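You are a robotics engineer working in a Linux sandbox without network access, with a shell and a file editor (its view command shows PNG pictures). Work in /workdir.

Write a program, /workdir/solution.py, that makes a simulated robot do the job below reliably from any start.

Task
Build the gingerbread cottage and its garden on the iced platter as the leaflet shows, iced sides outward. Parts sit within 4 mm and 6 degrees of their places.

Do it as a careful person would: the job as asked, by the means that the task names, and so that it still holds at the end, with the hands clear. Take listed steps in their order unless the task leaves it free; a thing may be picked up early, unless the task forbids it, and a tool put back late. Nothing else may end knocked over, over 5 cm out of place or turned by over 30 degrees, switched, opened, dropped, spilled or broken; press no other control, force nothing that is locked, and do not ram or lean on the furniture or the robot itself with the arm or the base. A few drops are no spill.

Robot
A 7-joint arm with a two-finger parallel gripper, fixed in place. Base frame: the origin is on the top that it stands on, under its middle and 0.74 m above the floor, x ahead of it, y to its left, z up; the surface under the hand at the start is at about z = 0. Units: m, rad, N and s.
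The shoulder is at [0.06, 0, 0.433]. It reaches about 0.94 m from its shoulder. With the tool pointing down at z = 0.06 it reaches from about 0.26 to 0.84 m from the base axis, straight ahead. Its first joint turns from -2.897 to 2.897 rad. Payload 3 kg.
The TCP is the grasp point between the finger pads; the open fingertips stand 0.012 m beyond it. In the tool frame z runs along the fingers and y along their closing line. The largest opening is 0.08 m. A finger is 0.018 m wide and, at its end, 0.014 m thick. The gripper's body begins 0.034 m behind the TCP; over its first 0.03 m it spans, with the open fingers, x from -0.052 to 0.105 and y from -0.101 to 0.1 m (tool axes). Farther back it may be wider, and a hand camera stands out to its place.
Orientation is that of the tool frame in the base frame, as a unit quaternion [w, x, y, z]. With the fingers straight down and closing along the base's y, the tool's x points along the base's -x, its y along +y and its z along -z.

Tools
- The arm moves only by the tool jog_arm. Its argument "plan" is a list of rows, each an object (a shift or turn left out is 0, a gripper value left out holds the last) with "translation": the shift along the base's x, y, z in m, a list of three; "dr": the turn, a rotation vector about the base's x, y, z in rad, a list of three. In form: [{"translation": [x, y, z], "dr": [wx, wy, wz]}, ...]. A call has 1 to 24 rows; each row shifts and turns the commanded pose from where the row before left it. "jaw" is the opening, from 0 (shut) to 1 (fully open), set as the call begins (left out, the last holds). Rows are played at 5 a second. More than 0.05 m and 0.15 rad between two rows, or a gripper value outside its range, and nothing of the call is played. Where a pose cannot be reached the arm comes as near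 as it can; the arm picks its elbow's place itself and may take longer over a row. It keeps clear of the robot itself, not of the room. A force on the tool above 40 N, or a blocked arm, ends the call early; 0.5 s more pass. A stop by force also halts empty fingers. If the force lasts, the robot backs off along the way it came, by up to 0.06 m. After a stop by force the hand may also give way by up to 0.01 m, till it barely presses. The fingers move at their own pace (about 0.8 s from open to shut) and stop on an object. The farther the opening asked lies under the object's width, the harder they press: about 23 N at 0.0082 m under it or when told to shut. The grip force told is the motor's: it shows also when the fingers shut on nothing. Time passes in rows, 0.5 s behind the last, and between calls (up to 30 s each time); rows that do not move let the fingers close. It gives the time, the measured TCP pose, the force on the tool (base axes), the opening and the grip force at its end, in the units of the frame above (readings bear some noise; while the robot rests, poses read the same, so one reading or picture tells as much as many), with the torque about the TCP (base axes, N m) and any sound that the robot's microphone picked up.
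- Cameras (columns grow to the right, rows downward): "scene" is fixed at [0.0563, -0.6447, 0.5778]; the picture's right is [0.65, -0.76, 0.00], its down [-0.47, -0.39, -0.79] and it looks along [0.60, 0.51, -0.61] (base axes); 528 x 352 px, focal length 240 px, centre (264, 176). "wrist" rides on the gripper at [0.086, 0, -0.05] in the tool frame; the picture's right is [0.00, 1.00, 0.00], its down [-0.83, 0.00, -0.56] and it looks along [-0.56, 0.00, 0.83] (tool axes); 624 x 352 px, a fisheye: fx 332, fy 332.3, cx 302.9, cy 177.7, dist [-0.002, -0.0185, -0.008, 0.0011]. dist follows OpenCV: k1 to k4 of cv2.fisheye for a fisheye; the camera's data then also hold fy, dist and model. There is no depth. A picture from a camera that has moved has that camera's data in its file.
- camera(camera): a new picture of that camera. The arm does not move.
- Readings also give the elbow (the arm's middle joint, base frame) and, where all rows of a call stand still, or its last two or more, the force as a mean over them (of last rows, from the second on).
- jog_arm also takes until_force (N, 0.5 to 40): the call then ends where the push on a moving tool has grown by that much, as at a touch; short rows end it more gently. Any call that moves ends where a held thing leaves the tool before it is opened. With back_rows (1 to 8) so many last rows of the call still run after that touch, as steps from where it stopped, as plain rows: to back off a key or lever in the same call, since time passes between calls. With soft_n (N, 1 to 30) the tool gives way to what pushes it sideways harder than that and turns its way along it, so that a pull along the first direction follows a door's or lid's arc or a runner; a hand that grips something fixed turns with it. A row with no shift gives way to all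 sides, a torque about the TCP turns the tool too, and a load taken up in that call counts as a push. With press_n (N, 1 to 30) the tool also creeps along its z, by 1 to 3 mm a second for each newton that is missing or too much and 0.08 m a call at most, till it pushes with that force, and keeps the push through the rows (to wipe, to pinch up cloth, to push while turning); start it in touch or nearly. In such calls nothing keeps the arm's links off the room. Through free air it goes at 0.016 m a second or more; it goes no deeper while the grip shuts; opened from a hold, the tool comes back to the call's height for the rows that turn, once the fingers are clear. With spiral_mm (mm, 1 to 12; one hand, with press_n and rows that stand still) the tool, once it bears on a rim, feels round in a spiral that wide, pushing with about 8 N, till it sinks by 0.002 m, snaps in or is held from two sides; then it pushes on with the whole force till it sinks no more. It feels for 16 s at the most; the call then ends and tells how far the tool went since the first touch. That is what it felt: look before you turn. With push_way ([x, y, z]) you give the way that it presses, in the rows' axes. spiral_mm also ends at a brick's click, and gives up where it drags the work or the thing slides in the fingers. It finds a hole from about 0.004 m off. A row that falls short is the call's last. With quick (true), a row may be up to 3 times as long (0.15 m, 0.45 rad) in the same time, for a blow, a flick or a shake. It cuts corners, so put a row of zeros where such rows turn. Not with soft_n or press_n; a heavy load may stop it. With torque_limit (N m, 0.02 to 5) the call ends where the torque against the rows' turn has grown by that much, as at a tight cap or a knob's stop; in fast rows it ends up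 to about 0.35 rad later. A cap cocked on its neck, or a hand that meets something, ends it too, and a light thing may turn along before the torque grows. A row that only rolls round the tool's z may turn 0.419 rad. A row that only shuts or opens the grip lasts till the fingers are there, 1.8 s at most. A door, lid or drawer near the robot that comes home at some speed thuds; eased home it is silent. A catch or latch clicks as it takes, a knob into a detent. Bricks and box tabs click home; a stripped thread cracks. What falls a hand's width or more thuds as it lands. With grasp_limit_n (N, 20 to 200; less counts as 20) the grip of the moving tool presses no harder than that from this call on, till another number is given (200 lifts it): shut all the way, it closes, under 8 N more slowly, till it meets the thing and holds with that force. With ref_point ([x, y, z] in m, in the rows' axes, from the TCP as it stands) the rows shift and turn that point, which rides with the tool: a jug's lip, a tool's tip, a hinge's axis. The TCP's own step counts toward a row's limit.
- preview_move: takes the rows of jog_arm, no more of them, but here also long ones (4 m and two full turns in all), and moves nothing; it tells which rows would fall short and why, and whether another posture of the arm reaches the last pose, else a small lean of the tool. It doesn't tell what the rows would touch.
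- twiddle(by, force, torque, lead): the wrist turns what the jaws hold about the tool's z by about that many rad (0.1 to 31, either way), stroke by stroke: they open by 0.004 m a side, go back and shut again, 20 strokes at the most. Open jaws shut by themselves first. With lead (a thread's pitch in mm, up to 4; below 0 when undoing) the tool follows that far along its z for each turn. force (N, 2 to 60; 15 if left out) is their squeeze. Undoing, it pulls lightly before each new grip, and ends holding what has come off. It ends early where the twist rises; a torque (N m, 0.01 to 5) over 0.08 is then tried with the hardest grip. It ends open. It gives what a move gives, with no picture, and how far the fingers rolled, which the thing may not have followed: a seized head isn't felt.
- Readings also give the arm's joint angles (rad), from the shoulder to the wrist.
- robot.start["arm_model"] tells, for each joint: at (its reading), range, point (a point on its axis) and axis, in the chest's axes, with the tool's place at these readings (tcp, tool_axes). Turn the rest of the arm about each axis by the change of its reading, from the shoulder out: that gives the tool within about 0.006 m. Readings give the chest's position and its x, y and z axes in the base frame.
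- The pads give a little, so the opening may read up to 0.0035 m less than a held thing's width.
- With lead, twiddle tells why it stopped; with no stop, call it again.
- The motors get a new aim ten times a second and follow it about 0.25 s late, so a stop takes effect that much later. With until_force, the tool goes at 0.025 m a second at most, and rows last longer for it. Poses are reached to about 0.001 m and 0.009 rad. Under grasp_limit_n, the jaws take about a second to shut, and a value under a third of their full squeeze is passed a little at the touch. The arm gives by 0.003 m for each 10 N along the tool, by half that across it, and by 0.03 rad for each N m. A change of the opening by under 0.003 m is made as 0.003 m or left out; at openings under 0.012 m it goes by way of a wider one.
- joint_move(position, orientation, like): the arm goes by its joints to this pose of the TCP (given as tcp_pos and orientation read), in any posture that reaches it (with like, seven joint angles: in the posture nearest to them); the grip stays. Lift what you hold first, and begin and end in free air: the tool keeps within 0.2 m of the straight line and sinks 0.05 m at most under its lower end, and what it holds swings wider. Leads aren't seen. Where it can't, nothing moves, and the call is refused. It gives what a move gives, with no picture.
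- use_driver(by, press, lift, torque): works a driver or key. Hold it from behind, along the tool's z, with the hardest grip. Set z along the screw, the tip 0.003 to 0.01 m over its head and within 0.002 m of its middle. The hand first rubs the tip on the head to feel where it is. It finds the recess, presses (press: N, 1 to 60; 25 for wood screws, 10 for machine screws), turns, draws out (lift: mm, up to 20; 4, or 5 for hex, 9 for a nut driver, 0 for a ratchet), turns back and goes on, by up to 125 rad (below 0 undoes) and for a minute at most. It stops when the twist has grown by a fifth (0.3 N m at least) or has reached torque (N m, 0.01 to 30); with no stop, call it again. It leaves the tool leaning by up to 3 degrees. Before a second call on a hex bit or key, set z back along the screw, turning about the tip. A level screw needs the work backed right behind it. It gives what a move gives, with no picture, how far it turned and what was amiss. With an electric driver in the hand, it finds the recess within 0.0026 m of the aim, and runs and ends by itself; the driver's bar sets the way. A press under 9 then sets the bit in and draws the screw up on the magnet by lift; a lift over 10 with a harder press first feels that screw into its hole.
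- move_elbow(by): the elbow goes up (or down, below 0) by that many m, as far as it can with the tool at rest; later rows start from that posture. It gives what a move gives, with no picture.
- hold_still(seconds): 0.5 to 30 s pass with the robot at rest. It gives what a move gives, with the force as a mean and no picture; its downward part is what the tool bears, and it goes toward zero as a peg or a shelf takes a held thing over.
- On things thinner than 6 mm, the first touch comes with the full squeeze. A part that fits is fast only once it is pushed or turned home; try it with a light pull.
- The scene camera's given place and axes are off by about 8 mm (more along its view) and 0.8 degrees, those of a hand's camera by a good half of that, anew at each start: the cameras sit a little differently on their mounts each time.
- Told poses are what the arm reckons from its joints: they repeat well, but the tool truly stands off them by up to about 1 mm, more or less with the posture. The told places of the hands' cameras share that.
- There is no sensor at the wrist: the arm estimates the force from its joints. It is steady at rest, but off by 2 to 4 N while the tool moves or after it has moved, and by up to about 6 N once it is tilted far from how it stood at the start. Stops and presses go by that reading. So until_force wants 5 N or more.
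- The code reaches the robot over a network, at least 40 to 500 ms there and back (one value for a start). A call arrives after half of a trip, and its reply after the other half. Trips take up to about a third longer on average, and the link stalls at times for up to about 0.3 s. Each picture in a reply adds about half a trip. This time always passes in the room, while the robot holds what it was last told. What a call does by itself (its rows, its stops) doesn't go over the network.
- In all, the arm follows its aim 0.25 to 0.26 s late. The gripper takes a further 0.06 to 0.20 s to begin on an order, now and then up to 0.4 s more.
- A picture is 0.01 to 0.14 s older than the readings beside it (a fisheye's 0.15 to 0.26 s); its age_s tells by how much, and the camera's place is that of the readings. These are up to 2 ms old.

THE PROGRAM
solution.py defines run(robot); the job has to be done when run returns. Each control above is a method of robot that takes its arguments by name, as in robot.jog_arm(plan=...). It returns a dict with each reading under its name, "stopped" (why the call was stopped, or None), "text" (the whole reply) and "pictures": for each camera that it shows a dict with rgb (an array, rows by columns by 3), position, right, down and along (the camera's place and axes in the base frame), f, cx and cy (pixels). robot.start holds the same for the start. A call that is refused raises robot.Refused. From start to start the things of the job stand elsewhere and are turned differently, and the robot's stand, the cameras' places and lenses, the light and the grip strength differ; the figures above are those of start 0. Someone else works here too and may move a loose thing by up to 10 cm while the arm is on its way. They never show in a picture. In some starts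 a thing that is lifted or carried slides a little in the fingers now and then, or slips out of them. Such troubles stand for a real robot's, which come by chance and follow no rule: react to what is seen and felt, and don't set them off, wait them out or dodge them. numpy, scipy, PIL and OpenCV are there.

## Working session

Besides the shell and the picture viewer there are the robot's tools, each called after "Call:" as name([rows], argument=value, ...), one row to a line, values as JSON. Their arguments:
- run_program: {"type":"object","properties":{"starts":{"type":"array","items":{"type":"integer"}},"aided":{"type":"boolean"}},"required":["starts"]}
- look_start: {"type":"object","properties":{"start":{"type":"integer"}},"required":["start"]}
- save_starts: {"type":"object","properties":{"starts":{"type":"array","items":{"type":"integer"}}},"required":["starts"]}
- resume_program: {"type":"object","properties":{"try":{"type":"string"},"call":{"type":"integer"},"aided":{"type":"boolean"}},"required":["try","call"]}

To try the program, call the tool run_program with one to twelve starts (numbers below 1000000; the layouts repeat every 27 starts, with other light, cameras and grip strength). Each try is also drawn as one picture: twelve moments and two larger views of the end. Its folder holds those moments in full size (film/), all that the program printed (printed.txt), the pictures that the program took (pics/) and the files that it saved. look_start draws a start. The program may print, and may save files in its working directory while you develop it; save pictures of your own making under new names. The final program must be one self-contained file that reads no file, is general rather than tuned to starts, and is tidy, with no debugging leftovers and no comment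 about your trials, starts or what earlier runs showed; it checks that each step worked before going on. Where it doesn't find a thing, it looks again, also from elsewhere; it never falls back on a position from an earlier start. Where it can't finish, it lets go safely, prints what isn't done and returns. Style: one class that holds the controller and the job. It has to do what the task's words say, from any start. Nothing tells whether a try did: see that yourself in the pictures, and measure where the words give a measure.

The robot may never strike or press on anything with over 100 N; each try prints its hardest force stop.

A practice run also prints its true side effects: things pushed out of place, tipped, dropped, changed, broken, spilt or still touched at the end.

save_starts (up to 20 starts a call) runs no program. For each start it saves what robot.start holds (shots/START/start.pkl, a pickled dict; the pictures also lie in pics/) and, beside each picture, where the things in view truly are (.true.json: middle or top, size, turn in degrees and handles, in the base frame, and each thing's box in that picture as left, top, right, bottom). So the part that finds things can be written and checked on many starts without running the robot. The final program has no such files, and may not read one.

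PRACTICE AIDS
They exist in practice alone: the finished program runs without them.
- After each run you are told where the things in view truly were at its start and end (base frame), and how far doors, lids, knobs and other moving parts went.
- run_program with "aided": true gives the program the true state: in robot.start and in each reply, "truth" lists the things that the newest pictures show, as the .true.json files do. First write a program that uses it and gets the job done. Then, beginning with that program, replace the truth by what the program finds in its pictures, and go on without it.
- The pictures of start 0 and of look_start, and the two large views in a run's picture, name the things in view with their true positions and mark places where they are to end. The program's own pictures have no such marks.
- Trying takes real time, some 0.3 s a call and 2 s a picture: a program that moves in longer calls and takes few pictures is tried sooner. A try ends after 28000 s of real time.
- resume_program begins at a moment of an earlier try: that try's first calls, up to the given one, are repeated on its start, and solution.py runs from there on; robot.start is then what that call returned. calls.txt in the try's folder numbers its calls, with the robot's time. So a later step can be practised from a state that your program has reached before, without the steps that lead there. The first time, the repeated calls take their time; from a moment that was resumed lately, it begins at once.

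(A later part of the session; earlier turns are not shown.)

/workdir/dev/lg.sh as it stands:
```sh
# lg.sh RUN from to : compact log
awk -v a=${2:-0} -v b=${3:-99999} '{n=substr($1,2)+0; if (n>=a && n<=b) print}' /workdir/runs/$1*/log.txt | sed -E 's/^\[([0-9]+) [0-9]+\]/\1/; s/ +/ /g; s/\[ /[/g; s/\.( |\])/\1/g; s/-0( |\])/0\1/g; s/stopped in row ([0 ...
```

```bash
cd /workdir; sh dev/lg.sh 041_start223 655 1100 | grep -v "REVIEW\|LOST"; echo; sh dev/lg.sh 041_start238 317 360 | grep -v "REVIEW\|LOST";  sh dev/lg.sh 041_start238 516 1100 | grep -v "REVIEW\|LOST";
```

```text
658 meas fence [160.1 210.1 11.3 -0.2 -1.2 0.2] d [0.1 0.1 -0.7 -0.2 -1.2 0.2] 197 0.79 arm [0.9 -1 -0.2] true [158 211 31] y90.0 t0
664 DROPPING fence 12 29 [98.9 120.6 52.2 0.5 -0.3 80.2]
666 TROUBLE Dropped('it slipped from the fingers')
745 PLATTER MOVED [2.5 0.4 0 0 0 0 ]
746 found fence [108.8 113.9 52.3 117.8 -124.8 -31.7] 187 0.43 true [101 121 40] y170.0 t21
762 TROUBLE Stuck('the fence was not found')
762 RESULT 9:FAIL(110)
762 plan fence grip [0 -22 33] [0 0.47 -0.88] [1 0 0] goal [73 -95 24 0 0 0] 0.1
768 meas fence [156 315.3 11 -0.4 -1.3 0 ] d [-1.3 0.6 -1 -0.4 -1.3 -0.1] 194 0.82 arm [0.1 -0.6 -0.1] true [155 316 31] y90.0 t0
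773 DROPPING fence 2 30 [150.4 285.7 50.1 -0.3 -1.2 0 ]
775 TROUBLE Dropped('it slipped from the fingers')
791 PLATTER MOVED [-3.6 0.5 0 0 0 0.2]
807 found fence [98.4 119.1 23.3 -21 14.4 -98 ] 578 0.75 true [105 120 40] y170.0 t21
822 found fence [153.4 281 21.6 -2.1 -25.9 177.3] 791 0.67 true [152 276 39] y90.0 t18
822 plan fence grip [0 22 33] [0 -0.47 -0.88] [-1 0 0] goal [73 -95 24 0 0 180] 0.2
827 meas fence [153.5 281.1 20.6 -1.1 -26 177.4] d [0 0.2 -1 0 -0.7 0 ] 265 0.75 arm [0 -0.5 0.2] true [152 276 39] y90.0 t18
831 GRIPF 25.9 6.4 true [152 275 45] y89.0 t18
837 STOP jog_arm touch r6 [0.0, 0.1, -0.2] []
837 release [73.5 -94.7 24.2 0.2 0.1 -179.8] arm [-1.9 0.6 0.3] 195 0.79 true [98 97 27] y173.0 t88
851 meas fence [73.5 -94.7 24.2 0.2 0.1 -179.8] d [0 0 0 0 0 0] 197 0.61 arm [-1.2 1 0.8] true [75 -95 43] y90.0 t0
851 RESULT 10:ok(89)
851 plan yellow lollipop grip [0 0 57] [0 0 -1] [1 0 0] goal [60 75 24 0 0 0] 0.2
859 meas yellow lollipop [-0.2 358.8 12 0 0 -0.2] d [-2 -0.3 0 0 0 -0.1] 93 0.82 arm [0.1 0.2 0 ] true [-1 360 46] y90.0 t0
866 DROPPING yellow lollipop 19 22 [58.3 88.9 66 0 -0.1 -0.1]
868 TROUBLE Dropped('it slipped from the fingers')
886 found yellow lollipop [92.4 61.1 27.8 69 71.8 -74 ] 364 0.9 true [91 27 27] y-2.0 t90
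901 found yellow lollipop [92.4 61 27.7 66.8 -72 69.3] 718 0.91 true [91 27 27] y-2.0 t90
901 plan yellow lollipop grip [9 0 9] [-1 0 0] [0 1 0] goal [121.4 122.1 16 90.7 -52.4 90.7] 3.3
906 meas yellow lollipop [92.1 61 27.7 67.7 -70.7 68 ] d [0.1 0.3 0.1 0 -0.1 -1.8] 130 0.81 arm [-0.8 -0.4 -0.1] true [91 27 27] y-2.0 t90
911 TROUBLE Stuck('the fingers did not close on the yellow lollipop')
927 found yellow lollipop [91.9 61.1 27.6 51.9 93.7 -93.1] 316 0.78 true [90 27 27] y-2.0 t90
942 found yellow lollipop [91.9 61 27.5 53.5 92.1 -91.6] 616 0.77 true [90 27 27] y-2.0 t90
942 plan yellow lollipop grip [-12 -3 34] [0.82 0.57 0 ] [0 0 1] goal [121.4 27.9 16.1 -46.7 80.9 46.7] 3.4
948 meas yellow lollipop [91.9 61 27.5 53.5 92.1 -91.6] d [0 0 0 0 0 0] 66 0.45 arm [-1.5 0.6 0.3] true [90 27 27] y-2.0 t90
948 TROUBLE Stuck('the yellow lollipop is not where it was')
965 found yellow lollipop [92 61.2 27.1 79.7 43.7 -47.2] 311 0.79 true [90 27 27] y-2.0 t90
980 found yellow lollipop [92.3 61.1 27.4 39.1 105.3 -107.3] 606 0.76 true [90 27 27] y-2.0 t90
980 RESULT 11:FAIL(129)
980 plan pink lollipop grip [0 0 57] [0 0.26 -0.97] [-1 0 0] goal [40 118 24 0 0 180] 0.4
985 meas pink lollipop [79.5 360.7 12 0 0 -1.9] d [-0.9 2.4 0 0 0 -2.6] 71 0.6 arm [0.2 -0.2 -0.1] true [79 360 46] y90.0 t0
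991 DROPPING pink lollipop 2 29 [76 342.1 56.2 -0.1 0 11.3]
993 TROUBLE Dropped('it slipped from the fingers')
1010 found pink lollipop [64.2 335.1 13.8 78.7 29.1 -41.6] 377 0.94 true [60 302 19] y-178.0 t82
1025 found pink lollipop [64.1 334.9 13.6 78.3 30.2 -43 ] 745 0.93 true [60 302 19] y-178.0 t82
1025 NOPLAN pink lollipop 1.4
1025 TROUBLE Stuck('no grip takes the pink lollipop to its place')
1025 RESULT 12:FAIL(45)
1025 end

317 meas wall [-25.3 -85.3 23.8 -0.1 0 -89.7] d [0 0 0 0 0 0] 295 0.8 arm [-0.5 -0.2 0.2] true [-26 -86 57] y0.0 t0
317 RESULT 3:ok(76)
317 plan roof grip [0 0 58] [0 0 -1] [1 0 0] goal [-25 -105.8 86.8 -35.2 -35.2 -84.9] 0.3
321 meas roof [80.6 -285.1 11.7 -0.1 0 -0.1] d [0.6 -0.1 -0.3 -0.1 0 -0.1] 209 0.92 arm [0.4 -0.1 0 ] true [80 -286 53] y90.0 t0
326 GRIPF 23.8 7.0 true [80 -286 68] y90.0 t0
327 STOP jog_arm stopped in row 24: the held thing left the tool; the commanded pose is now the measured one [-1.5, 0.5, 0.3] []
327 TROUBLE Dropped('it slipped from the fingers')
344 found roof [62.6 -226.6 26.2 -36.4 -83.3 -37.4] 745 0.89 true [34 -197 27] y-138.0 t90
359 found roof [62.4 -226.5 26.4 -36.5 -83.4 -37.4] 1494 0.9 true [34 -197 27] y-138.0 t90
359 NOPLAN roof 0.0
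359 TROUBLE Stuck('no grip takes the roof to its place')
359 RESULT 4:FAIL(42)
359 plan forked tree grip [0 -16 64] [0 0 -1] [1 0 0] goal [-40 100 24 0 0 0] 0.5
521 meas fence [160.4 210.1 11.8 -0.2 -0.2 0.1] d [0.4 0.1 -0.2 -0.2 -0.2 0.1] 229 0.93 arm [0.7 -0.5 0 ] true [159 209 31] y90.0 t0
526 GRIPF 26.2 6.7 true [160 207 47] y90.0 t0
527 DROPPING fence 14 29 [93.4 102 63.5 -0.1 -0.1 93.5]
529 TROUBLE Dropped('it slipped from the fingers')
546 found fence [93.5 102.1 24.5 0.7 -0.2 -86.2] 686 0.79 true [93 101 43] y-177.0 t0
591 found fence [93.5 101.9 24.2 -0.9 -0.9 -86.7] 453 0.8 true [93 101 43] y-177.0 t0
606 found fence [93.5 101.9 24.2 -0.9 0 93.7] 1082 0.78 true [93 101 43] y-177.0 t0
606 plan fence grip [0 -22 33] [0 0.47 -0.88] [-1 0 0] goal [73 5 24 0 0 180] 0.2
611 meas fence [93.4 102 24.5 -0.5 -0.2 93.5] d [0.1 0.1 0.3 0.1 -0.4 -0.1] 216 0.75 arm [0 -0.2 0.2] true [93 101 43] y-177.0 t0
620 release [73.1 4.9 25.8 0.1 0.5 179.9] arm [0.1 -0.3 0.1] 262 0.8 true [72 4 44] y-90.0 t1
634 meas fence [73.8 5.7 23.5 -2.5 -1.3 179.9] d [-0.6 -0.8 -2.3 -1.1 1.6 0 ] 278 0.69 arm [0 -0.2 0.5] true [72 4 43] y-90.0 t0
634 RESULT 9:ok(119)
634 plan fence grip [0 -22 33] [0 0.47 -0.88] [1 0 0] goal [73 -95 24 0 0 0] 0.1
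638 meas fence [159.9 315.4 12.1 -0.2 -0.2 0 ] d [-0.1 0.4 0.1 -0.2 -0.2 0 ] 236 0.98 arm [0.3 0 0.2] true [159 314 31] y90.0 t0
645 DROPPING fence 19 30 [101.4 36.9 102 -0.1 -0.1 0 ]
647 TROUBLE Dropped('it slipped from the fingers')
665 found fence [100.6 27.8 15.6 -0.1 89.8 -0.1] 582 0.82 true [119 27 16] y90.0 t90
683 found fence [100.5 27.9 15.5 126.7 0 127.8] 1178 0.82 true [119 27 16] y90.0 t90
683 plan fence grip [12 0 24] [-0.82 0 -0.57] [0 1 0] goal [73 -95 24 0 0 0] 1.9
689 meas fence [100.5 27.9 15.6 126.9 -0.1 127.5] d [0.2 0 0.1 -0.1 -0.2 0 ] 187 0.94 arm [-0.3 -0.4 0.3] true [119 27 16] y90.0 t90
692 STOP jog_arm touch r11 [-1.7, 0.0, 2.2] []
694 TROUBLE Stuck('the fingers did not close on the fence')
712 found fence [112.5 -1.6 15.6 -2.2 90.7 3.3] 613 0.86 true [131 -1 16] y93.0 t90
743 found fence [112.5 -1.6 14.4 -124.6 -3.9 -126.7] 438 0.86 true [131 -1 16] y93.0 t90
775 found fence [112.4 -2.1 15.7 -2.4 95.4 2.7] 217 0.84 true [131 -1 16] y93.0 t90
789 found fence [112.4 -1.5 15.8 -2.7 92.2 2.7] 832 0.85 true [131 -1 16] y93.0 t90
789 plan fence grip [-12 0 24] [0.82 0 -0.57] [0 -1 0] goal [73 -95 24 0 0 180] 1.5
795 meas fence [112.4 -1.6 15.6 -3.1 91.6 2.3] d [0.2 -0.1 0 0 -0.5 -0.6] 39 1.0 arm [0 -0.2 0.5] true [131 -1 16] y93.0 t90
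800 GRIPF 17.7 54.199999999999996 true [130 0 21] y94.0 t90
806 release [72.7 -95.6 25 -0.1 0 180 ] arm [0.2 -0.6 0.1] 188 0.58 true [72 4 43] y-90.0 t0
820 meas fence [73.6 -97 23.7 1 -0.2 -179.6] d [-0.9 1.4 -1.4 0.1 0.6 0.4] 280 0.68 arm [0.1 -0.7 1 ] true [73 -97 43] y-90.0 t0
820 RESULT 10:ok(186)
820 plan yellow lollipop grip [0 0 57] [0 0 -1] [1 0 0] goal [60 75 24 0 0 0] 0.2
826 meas yellow lollipop [-0.4 360.2 12 0 0 -0.2] d [-0.4 0.2 0 0 0 -0.2] 98 0.83 arm [0.1 0 0 ] true [-1 359 46] y90.0 t0
833 DROPPING yellow lollipop 9 55 [9.6 311.3 56.1 0.1 -0.1 -61.1]
835 TROUBLE Dropped('it slipped from the fingers')
853 found yellow lollipop [14.8 293.5 13.6 98.9 -27.7 125 ] 317 0.85 true [43 277 21] y64.0 t78
868 found yellow lollipop [14.9 293.6 13.3 98.8 -33.6 129.2] 628 0.85 true [43 277 21] y64.0 t78
868 plan yellow lollipop grip [11 -1 58] [-0.57 0.21 -0.79] [0 -0.96592583 -0.25881905] goal [60 75 24 0 0 0] 2.0
875 meas yellow lollipop [15 293.3 12.9 98.6 -32.3 129 ] d [-0.4 0.2 0.1 0.3 0.2 -0.9] 106 0.68 arm [1.1 -0.5 0.9] true [43 277 21] y64.0 t78
880 GRIPF 18.0 20.6 true [43 278 37] y64.0 t78
886 release [60.6 75.4 23.7 0.1 -0.2 0.1] arm [-0.3 0.4 0.1] 281 0.78 true [60 73 58] y-91.0 t2
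905 meas yellow lollipop [57.4 74.8 24 -1.6 14.3 -5.2] d [-3.2 -0.6 0.3 -1.7 14.6 -5.3] 78 0.52 arm [0.3 -0.3 0.2] true [65 74 57] y-94.0 t15
905 RESULT 11:ok(85)
905 plan pink lollipop grip [0 0 57] [0 0 -1] [-1 0 0] goal [40 118 24 0 0 0] 0.3
911 meas pink lollipop [79.8 360.3 12 0 0 -0.5] d [-0.2 0.3 0 0 0 -0.5] 86 0.79 arm [0.4 0.3 -0.4] true [79 359 46] y90.0 t0
920 DROPPING pink lollipop 8 19 [61.7 246.4 55.8 0.1 -0.1 0 ]
922 TROUBLE Dropped('it slipped from the fingers')
939 found pink lollipop [125.3 229.3 15.4 48 -78.6 42 ] 349 0.93 true [106 199 15] y-32.0 t90
953 found pink lollipop [125.3 229.3 15.3 89.9 56.5 -96.4] 700 0.93 true [106 199 15] y-32.0 t90
953 plan pink lollipop grip [-11 1 34] [0.94 0.34 0 ] [0 0 1] goal [98.5 177.8 26.1 -90.7 52.4 90.7] 3.6
959 meas pink lollipop [125.3 229.2 15.4 90 56.5 -96.2] d [0 0.1 0.1 -0.1 0.1 0.1] 137 0.88 arm [0.3 0 -0.2] true [106 199 15] y-32.0 t90
965 TROUBLE Stuck('the fingers did not close on the pink lollipop')
983 found pink lollipop [130.9 229.5 15 40.7 -84 45.9] 282 0.78 true [111 201 15] y-34.0 t90
997 found pink lollipop [131 229.6 15.2 41.4 -83.7 45 ] 578 0.78 true [111 201 15] y-34.0 t90
997 plan pink lollipop grip [11 1 34] [-0.94 0.34 0 ] [0 0 -1] goal [152.2 191.5 26 -23.5 -87.8 -23.5] 3.7
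1003 meas pink lollipop [131.1 229.5 14.9 41.7 -83.5 44.7] d [-0.2 -0.1 0 0 0 -0.4] 101 0.7 arm [0.6 -0.8 0.4] true [111 201 15] y-34.0 t90
1009 TROUBLE Stuck('the fingers did not close on the pink lollipop')
1027 found pink lollipop [133.2 234.2 14.9 95.2 38.6 -82.8] 264 0.74 true [114 205 15] y-32.0 t90
1040 found pink lollipop [133.2 234.3 15.1 36.5 -88.3 54.3] 526 0.74 true [114 205 15] y-32.0 t90
1040 RESULT 12:FAIL(135)
1040 end
```

```bash
cd /workdir; sh dev/lg.sh 041_start220 113 600 150| grep -v "REVIEW\|LOST\|GRIPF"; echo;  sh dev/lg.sh 041_start220 1280 1500 150 | grep -v "REVIEW\|LOST\|GRIPF"
```

```text
114 meas door gable [12.5 -45 23.9 0.1 -0.1 -0.1] d [-0.6 -0.1 -0.3 0.3 -0.4 -0.1] 793 0.82 arm [0.8 -1.9 -0.3] true [12 -44 83] y45.0 t0
114 RESULT 0:ok(96)
114 plan heart gable grip [0 0 92] [0 0 -1] [1 0 0] goal [-63 -45 24 0 0 180] 0.5
122 meas heart gable [-85.2 -285.1 11.1 0 0 -0.1] d [1.1 0 -0.9 0 0 -0.2] 399 0.91 arm [-0.2 -0.4 0.1] true [-85 -284 71] y45.0 t0
130 DROPPING heart gable 15 29 [-73.3 -151.2 51.6 0 -0.1 99.7]
132 TROUBLE Dropped('it slipped from the fingers')
150 found heart gable [-73.2 -160.8 20.9 -58.1 56 76.8] 1522 0.85 true [-75 -104 38] y136.0 t74
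163 found heart gable [-73.3 -160.9 21.2 -58.1 56.1 76.8] 2935 0.82 true [-75 -104 38] y136.0 t74
163 plan heart gable grip [-11 -67 33] [0.94 -0.34 0 ] [0 0 -1] goal [-40 -136.3 28 69.3 69.3 -69.3] 1.7
168 meas heart gable [-73.5 -160.9 21.5 -58 56.1 76.8] d [-0.3 0.1 0.1 0.1 0 0 ] 355 0.94 arm [0.8 -0.8 0.3] true [-75 -104 38] y136.0 t74
174 TROUBLE Stuck('the fingers did not close on the heart gable')
193 found heart gable [-127.2 -148.6 15.7 -36.1 66.9 26.2] 1538 0.89 true [-86 -107 32] y85.0 t76
205 found heart gable [-127.3 -148.5 15.7 -36.1 66.8 26.2] 3069 0.88 true [-86 -107 32] y85.0 t76
205 plan heart gable grip [-12 -63 33] [0.82 0.57 0 ] [0 0 1] goal [-86.4 -230.8 89.9 -0.1 135.5 -118.4] 1.6
211 meas heart gable [-127.4 -148.4 16 -36 67 26.1] d [-0.3 0.1 0.1 0.1 0.1 0 ] 507 0.9 arm [-0.9 -1.3 0.2] true [-86 -107 32] y85.0 t76
222 release [-86.6 -232.2 91.2 0.5 -135.1 118.4] arm [0 0 0] 0 0.0 true [-85 -287 83] y48.0 t97
232 meas heart gable [-85.3 -214.6 72 -0.4 -117.3 135.9] d [-1.5 21.3 -14.9 15.9 0.5 0.4] 435 0.7 arm [-1.1 -0.7 -0.3] true [-86 -268 82] y-135.0 t82
232 plan heart gable grip [0 -10 90] [0 0.64 -0.77] [1 0 0] goal [-63 -45 24 0 0 180] 0.1
238 meas heart gable [-85.1 -211 72.7 -0.4 -117.3 135.8] d [-0.2 -1.2 -3.4 -0.1 0 -0.1] 331 0.68 arm [-0.2 -1.5 -0.1] true [-86 -268 82] y-135.0 t82
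248 release [-63.2 -45.1 24.2 0.1 -0.4 179.7] arm [0 -2.5 0 ] 205 0.86 true [-65 -42 83] y-136.0 t0
262 meas heart gable [-63.7 -44.3 22.9 0.4 0.1 179.6] d [0.6 -0.8 -1.4 0.4 -0.2 0 ] 530 0.85 arm [-0.1 -1.2 0 ] true [-65 -42 82] y-135.0 t0
262 RESULT 1:ok(148)
262 plan wall grip [0 0 58] [0 0 -1] [1 0 0] goal [-25 -5 24 0 0 90] 0.5
268 meas wall [-0.5 249.3 11.7 0 0 0 ] d [2 -0.8 -0.3 0 0 -0.1] 328 0.83 arm [1 -2 0.1] true [-2 251 45] y45.0 t0
275 DROPPING wall 36 42 [-23.5 20.1 136.6 -0.1 0.2 117.1]
277 TROUBLE Dropped('it slipped from the fingers')
295 PLATTER MOVED [-1.6 1.2 0 0 0 0.1]
307 meas heart gable [-62.6 -44.3 24.1 -30.5 0.1 177.3] d [-1.1 0 1.2 -0.1 19.8 0.2] 442 0.79 arm [-0.5 0.9 -0.2] true [-81 -44 80] y-135.0 t20
308 found wall [-4.3 35 81.3 58.7 83 83.5] 767 0.81 true [27 47 82] y159.0 t90
323 found wall [58 56.9 81.7 -59.2 -83.4 83.2] 1642 0.85 true [27 47 82] y159.0 t90
323 plan heart gable grip [0 0 92] [0 0 -1] [1 0 0] goal [-85 -286.3 12 0 0 0.1] 0.1
330 meas heart gable [-62.4 -44.2 24.5 -30.9 -0.2 177.3] d [-0.4 -0.1 0.3 -0.2 0.3 0 ] 419 0.81 arm [-0.4 0.2 0.2] true [-81 -44 80] y-135.0 t20
342 release [-84.7 -286.9 11.9 0 0.1 0.1] arm [0 0 0] 0 0.0 true [-84 -286 71] y45.0 t0
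356 meas heart gable [-85.2 -286.8 10.2 -0.2 0 -0.2] d [-0.6 0.1 -1.7 -0.2 -0.1 -0.2] 507 0.78 arm [-0.6 0.3 0 ] true [-84 -286 70] y45.0 t0
356 plan wall grip [0 -62 31] [0 0.87 -0.5 ] [1 0 0] goal [-25 -5 24 0 0 90] 2.6
362 meas wall [58 56.6 74.4 -58.6 -82.9 83.1] d [-0.3 7.3 0.1 0.6 0.2 -0.4] 203 0.65 arm [-0.1 -0.8 -0.1] true [27 47 82] y-59.0 t90
362 TROUBLE Stuck('the wall has shifted')
362 plan wall grip [0 -62 31] [0 0.87 -0.5 ] [1 0 0] goal [-25 -5 24 0 0 90] 2.6
366 meas wall [58.1 56.7 75 -58.8 -83.2 83.1] d [0.1 -0.5 -0.1 -0.3 -0.2 0.1] 218 0.66 arm [-0.8 -0.7 0.6] true [27 47 82] y-59.0 t90
376 STOP jog_arm touch r5 [0.9, -0.6, 3.1] []
380 STOP jog_arm touch r4 [0.4, -1.6, 1.2] []
383 STOP jog_arm touch r5 [-0.1, -1.9, 1.7] []
386 STOP jog_arm touch r5 [-0.1, -1.0, 1.8] []
389 STOP jog_arm touch r5 [-0.2, -2.0, 1.0] []
392 STOP jog_arm touch r4 [-0.5, -1.3, 3.7] []
395 STOP jog_arm touch r4 [0.2, -0.8, 1.5] []
397 TROUBLE Stuck('the wall does not go home')
397 PUTBACK wall
400 STOP jog_arm touch r5 [1.4, 0.3, 2.0] []
428 meas wall [58.1 56.7 75 -58.8 -83.2 83.1] d [0 0 0 0 0 0] 176 0.26 arm [-0.3 -0.7 -0.1] true [2 39 82] y64.0 t90
445 found wall [-29.3 27.4 82 59.2 83.2 83 ] 828 0.9 true [2 39 82] y64.0 t90
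460 found wall [-29.2 27.4 81.9 59.1 83.2 83 ] 1648 0.9 true [2 39 82] y64.0 t90
460 plan wall grip [0 23 51] [0 -0.5 -0.87] [1 0 0] goal [-25 -5 24 0 0 90] 2.7
466 meas wall [-29.2 27.5 81.9 59.1 83.2 83 ] d [0 0 0 0 0 0] 392 0.89 arm [-0.9 -0.5 0.1] true [2 39 82] y64.0 t90
476 STOP jog_arm stopped in row 6: the arm was blocked; the commanded pose is now the measured one [0.9, -1.2, 1.8] []
476 release [-25.1 -5.4 28 -0.3 -0.1 90 ] arm [-0.1 -0.4 0.2] 278 0.78 true [-26 -5 60] y135.0 t0
490 meas wall [-26.1 -5.1 23.6 0.2 -0.1 89.9] d [0.3 0.9 -4.4 0.3 -0.3 -0.1] 554 0.92 arm [-0.2 -1.1 -0.2] true [-26 -5 57] y135.0 t0
502 meas wall [-26.1 -5.1 23.6 0.2 -0.1 89.9] d [0 0 0 0 0 0] 541 0.9 arm [-0.1 -0.9 0 ] true [-26 -5 57] y135.0 t0
502 RESULT 2:ok(240)
502 plan wall grip [0 0 58] [0 0 -1] [1 0 0] goal [-25 -85 24 0 0 -90] 0.1
508 meas wall [80 249 11.6 0.1 0.1 -0.1] d [0.6 0.1 -0.4 0.1 0.1 -0.2] 326 0.82 arm [0.4 -0.8 -0.2] true [80 250 45] y45.0 t0
515 DROPPING wall 19 26 [-3.4 -16.1 156.2 0.1 -0.1 -70.7]
517 TROUBLE Dropped('it slipped from the fingers')
547 meas door gable [13 -44.4 23.9 0.3 2.5 0.1] d [0.5 0.5 0 0.2 2.6 0.2] 533 0.65 arm [-0.4 -0.7 0.2] true [16 -43 83] y45.0 t2
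548 found wall [-21.2 -44.4 75.5 86.6 26.7 -21.4] 713 0.86 true [-18 -77 76] y-42.0 t90
562 found wall [-21.1 -44.4 75.4 86.6 26.6 -21.5] 1481 0.9 true [-18 -77 76] y-42.0 t90
562 plan wall grip [0 58 68] [0 -0.5 -0.87] [1 0 0] goal [-25 -85 24 0 0 -90] 2.1
567 meas wall [-21.1 -44.5 75.3 86.7 26.6 -21.6] d [0 -0.1 0.1 0.1 0 -0.1] 282 0.9 arm [-0.5 -0.2 0.6] true [-18 -77 76] y-42.0 t90
579 release [-24.7 -85.7 25 -0.2 0 -89.6] arm [0.3 -0.2 0.4] 246 0.87 true [-23 -85 57] y-45.0 t0
593 meas wall [-23.9 -85.5 23.7 -0.1 0 -90.1] d [-0.2 0.8 -1.4 0.1 0.1 -0.5] 544 0.93 arm [-0.2 0.2 0.2] true [-23 -85 57] y-45.0 t0
593 RESULT 3:ok(91)
593 plan roof grip [0 0 58] [0 0 -1] [1 0 0] goal [-25 -105.8 86.8 -35.2 -35.2 -84.9] 0.3
597 meas roof [80.9 -286.1 11.3 0 0.1 -0.1] d [0.9 0 -0.7 0 0.1 -0.1] 189 0.8 arm [-0.1 -0.4 0 ] true [81 -286 53] y45.0 t0

1281 meas fence [73.4 4.6 24.6 0 0.6 179.9] d [0 0 0 0 0 0] 206 0.63 arm [-0.2 -0.2 -0.1] true [75 6 43] y45.0 t0
1281 RESULT 9:ok(107)
1281 plan fence grip [0 -22 33] [0 0.47 -0.88] [1 0 0] goal [73 -95 24 0 0 0] 0.1
1285 meas fence [159.4 314.2 11.3 -0.3 -0.2 0 ] d [0 0.2 -0.7 -0.3 -0.2 -0.1] 221 0.91 arm [0.1 -0.4 -0.1] true [159 315 31] y45.0 t0
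1291 DROPPING fence 16 30 [109.6 80.2 56.9 -0.2 -0.3 -0.2]
1293 TROUBLE Dropped('it slipped from the fingers')
1311 found fence [105.8 65.7 12.2 -0.1 0.2 -0.3] 708 0.81 true [106 67 31] y45.0 t0
1326 found fence [-37.8 -129.2 50.9 23.9 -110.6 -51.7] 261 0.52 true [75 6 43] y45.0 t0
1326 plan fence grip [12 -10 18] [-0.71 -0.5 0.5 ] [0 0.70710678 0.70710678] goal [160 -159.9 16 69.3 -69.3 69.3] 18.3
1332 meas fence [-37.8 -129.2 50.9 23.9 -110.6 -51.7] d [0 0 0 0 0 0] 82 0.38 arm [-1 -0.2 0.5] true [75 6 43] y45.0 t0
1332 TROUBLE Stuck('the fence is not where it was')
```

```bash
cd /workdir; ls; ls src dev | head -150; wc -l src/*.py
```

```text
__pycache__
dev
m_scene.png
m_wrist.png
pics
runs
shots
solution.py
src
src_v1
src_v2
src_v3
src_v4
src_v5
src_v6
src_v7
src_v8
start0
tab.py
tab2.py
v.png
v2.png
dev:
a.txt
b.txt
ba0.py
ba1.py
ba2.py
ba3.py
base.py
c1.txt
c2.txt
cal4.pkl
cal4b.pkl
cam.py
col.py
col2.py
cover.py
d1.txt
d2.txt
data.py
drops.py
drops_1.pkl
drops_2.pkl
e1.py
e2.py
e3.py
e4.py
ed.py
edge.py
held.pkl
jm.py
kin.py
lg.py
lg.sh
lib.py
lib_old.py
mont.py
plot.py
reach.py
rect.py
rp.py
slide.py
slips.py
sm.py
sm.sh
t1.py
t10.py
t11.py
t12.py
t13.py
t14.py
t15.py
t16.py
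t17.py
t18.py
t19.py
t2.py
t20.py
t21.py
t22.py
t23.py
t24.py
t25.py
t26.py
t27.pkl
t27.py
t28.py
t29.py
t3.py
t30.py
t31.py
t32.py
t33.py
t34.py
t35.py
t36.py
t37.py
t38.py
t39.py
t4.py
t40.py
t41.py
t42.py
t43.py
t44.py
t45.py
t46.py
t5.py
t50.py
t51.py
t52.py
t53.py
t54.py
t55.py
t56.py
t57.py
t58.py
t6.py
t60.py
t61.py
t62.py
t63.py
t64.py
t65.py
t66.py
t67.py
t68.py
t69.py
t7.py
t70.py
t8.py
t9.py
z1.py

src:
a_head.py
b_cam.py
c_kit.py
c_search.py
d_class.py
e_dev.py
e_run.py
mk.sh
x0.py
x1.py
x10.py
x11.py
x12.py
x2.py
x3.py
x4.py
x5.py
x6.py
x7.py
x8.py
x9.py
xx.py
   234 src/a_head.py
   184 src/b_cam.py
   121 src/c_kit.py
   144 src/c_search.py
   799 src/d_class.py
    76 src/e_dev.py
     4 src/e_run.py
    10 src/x0.py
    21 src/x1.py
    49 src/x10.py
    25 src/x11.py
    50 src/x12.py
    43 src/x2.py
    54 src/x3.py
    46 src/x4.py
     9 src/x5.py
    40 src/x6.py
    33 src/x7.py
    18 src/x8.py
    34 src/x9.py
    50 src/xx.py
  2044 total
```

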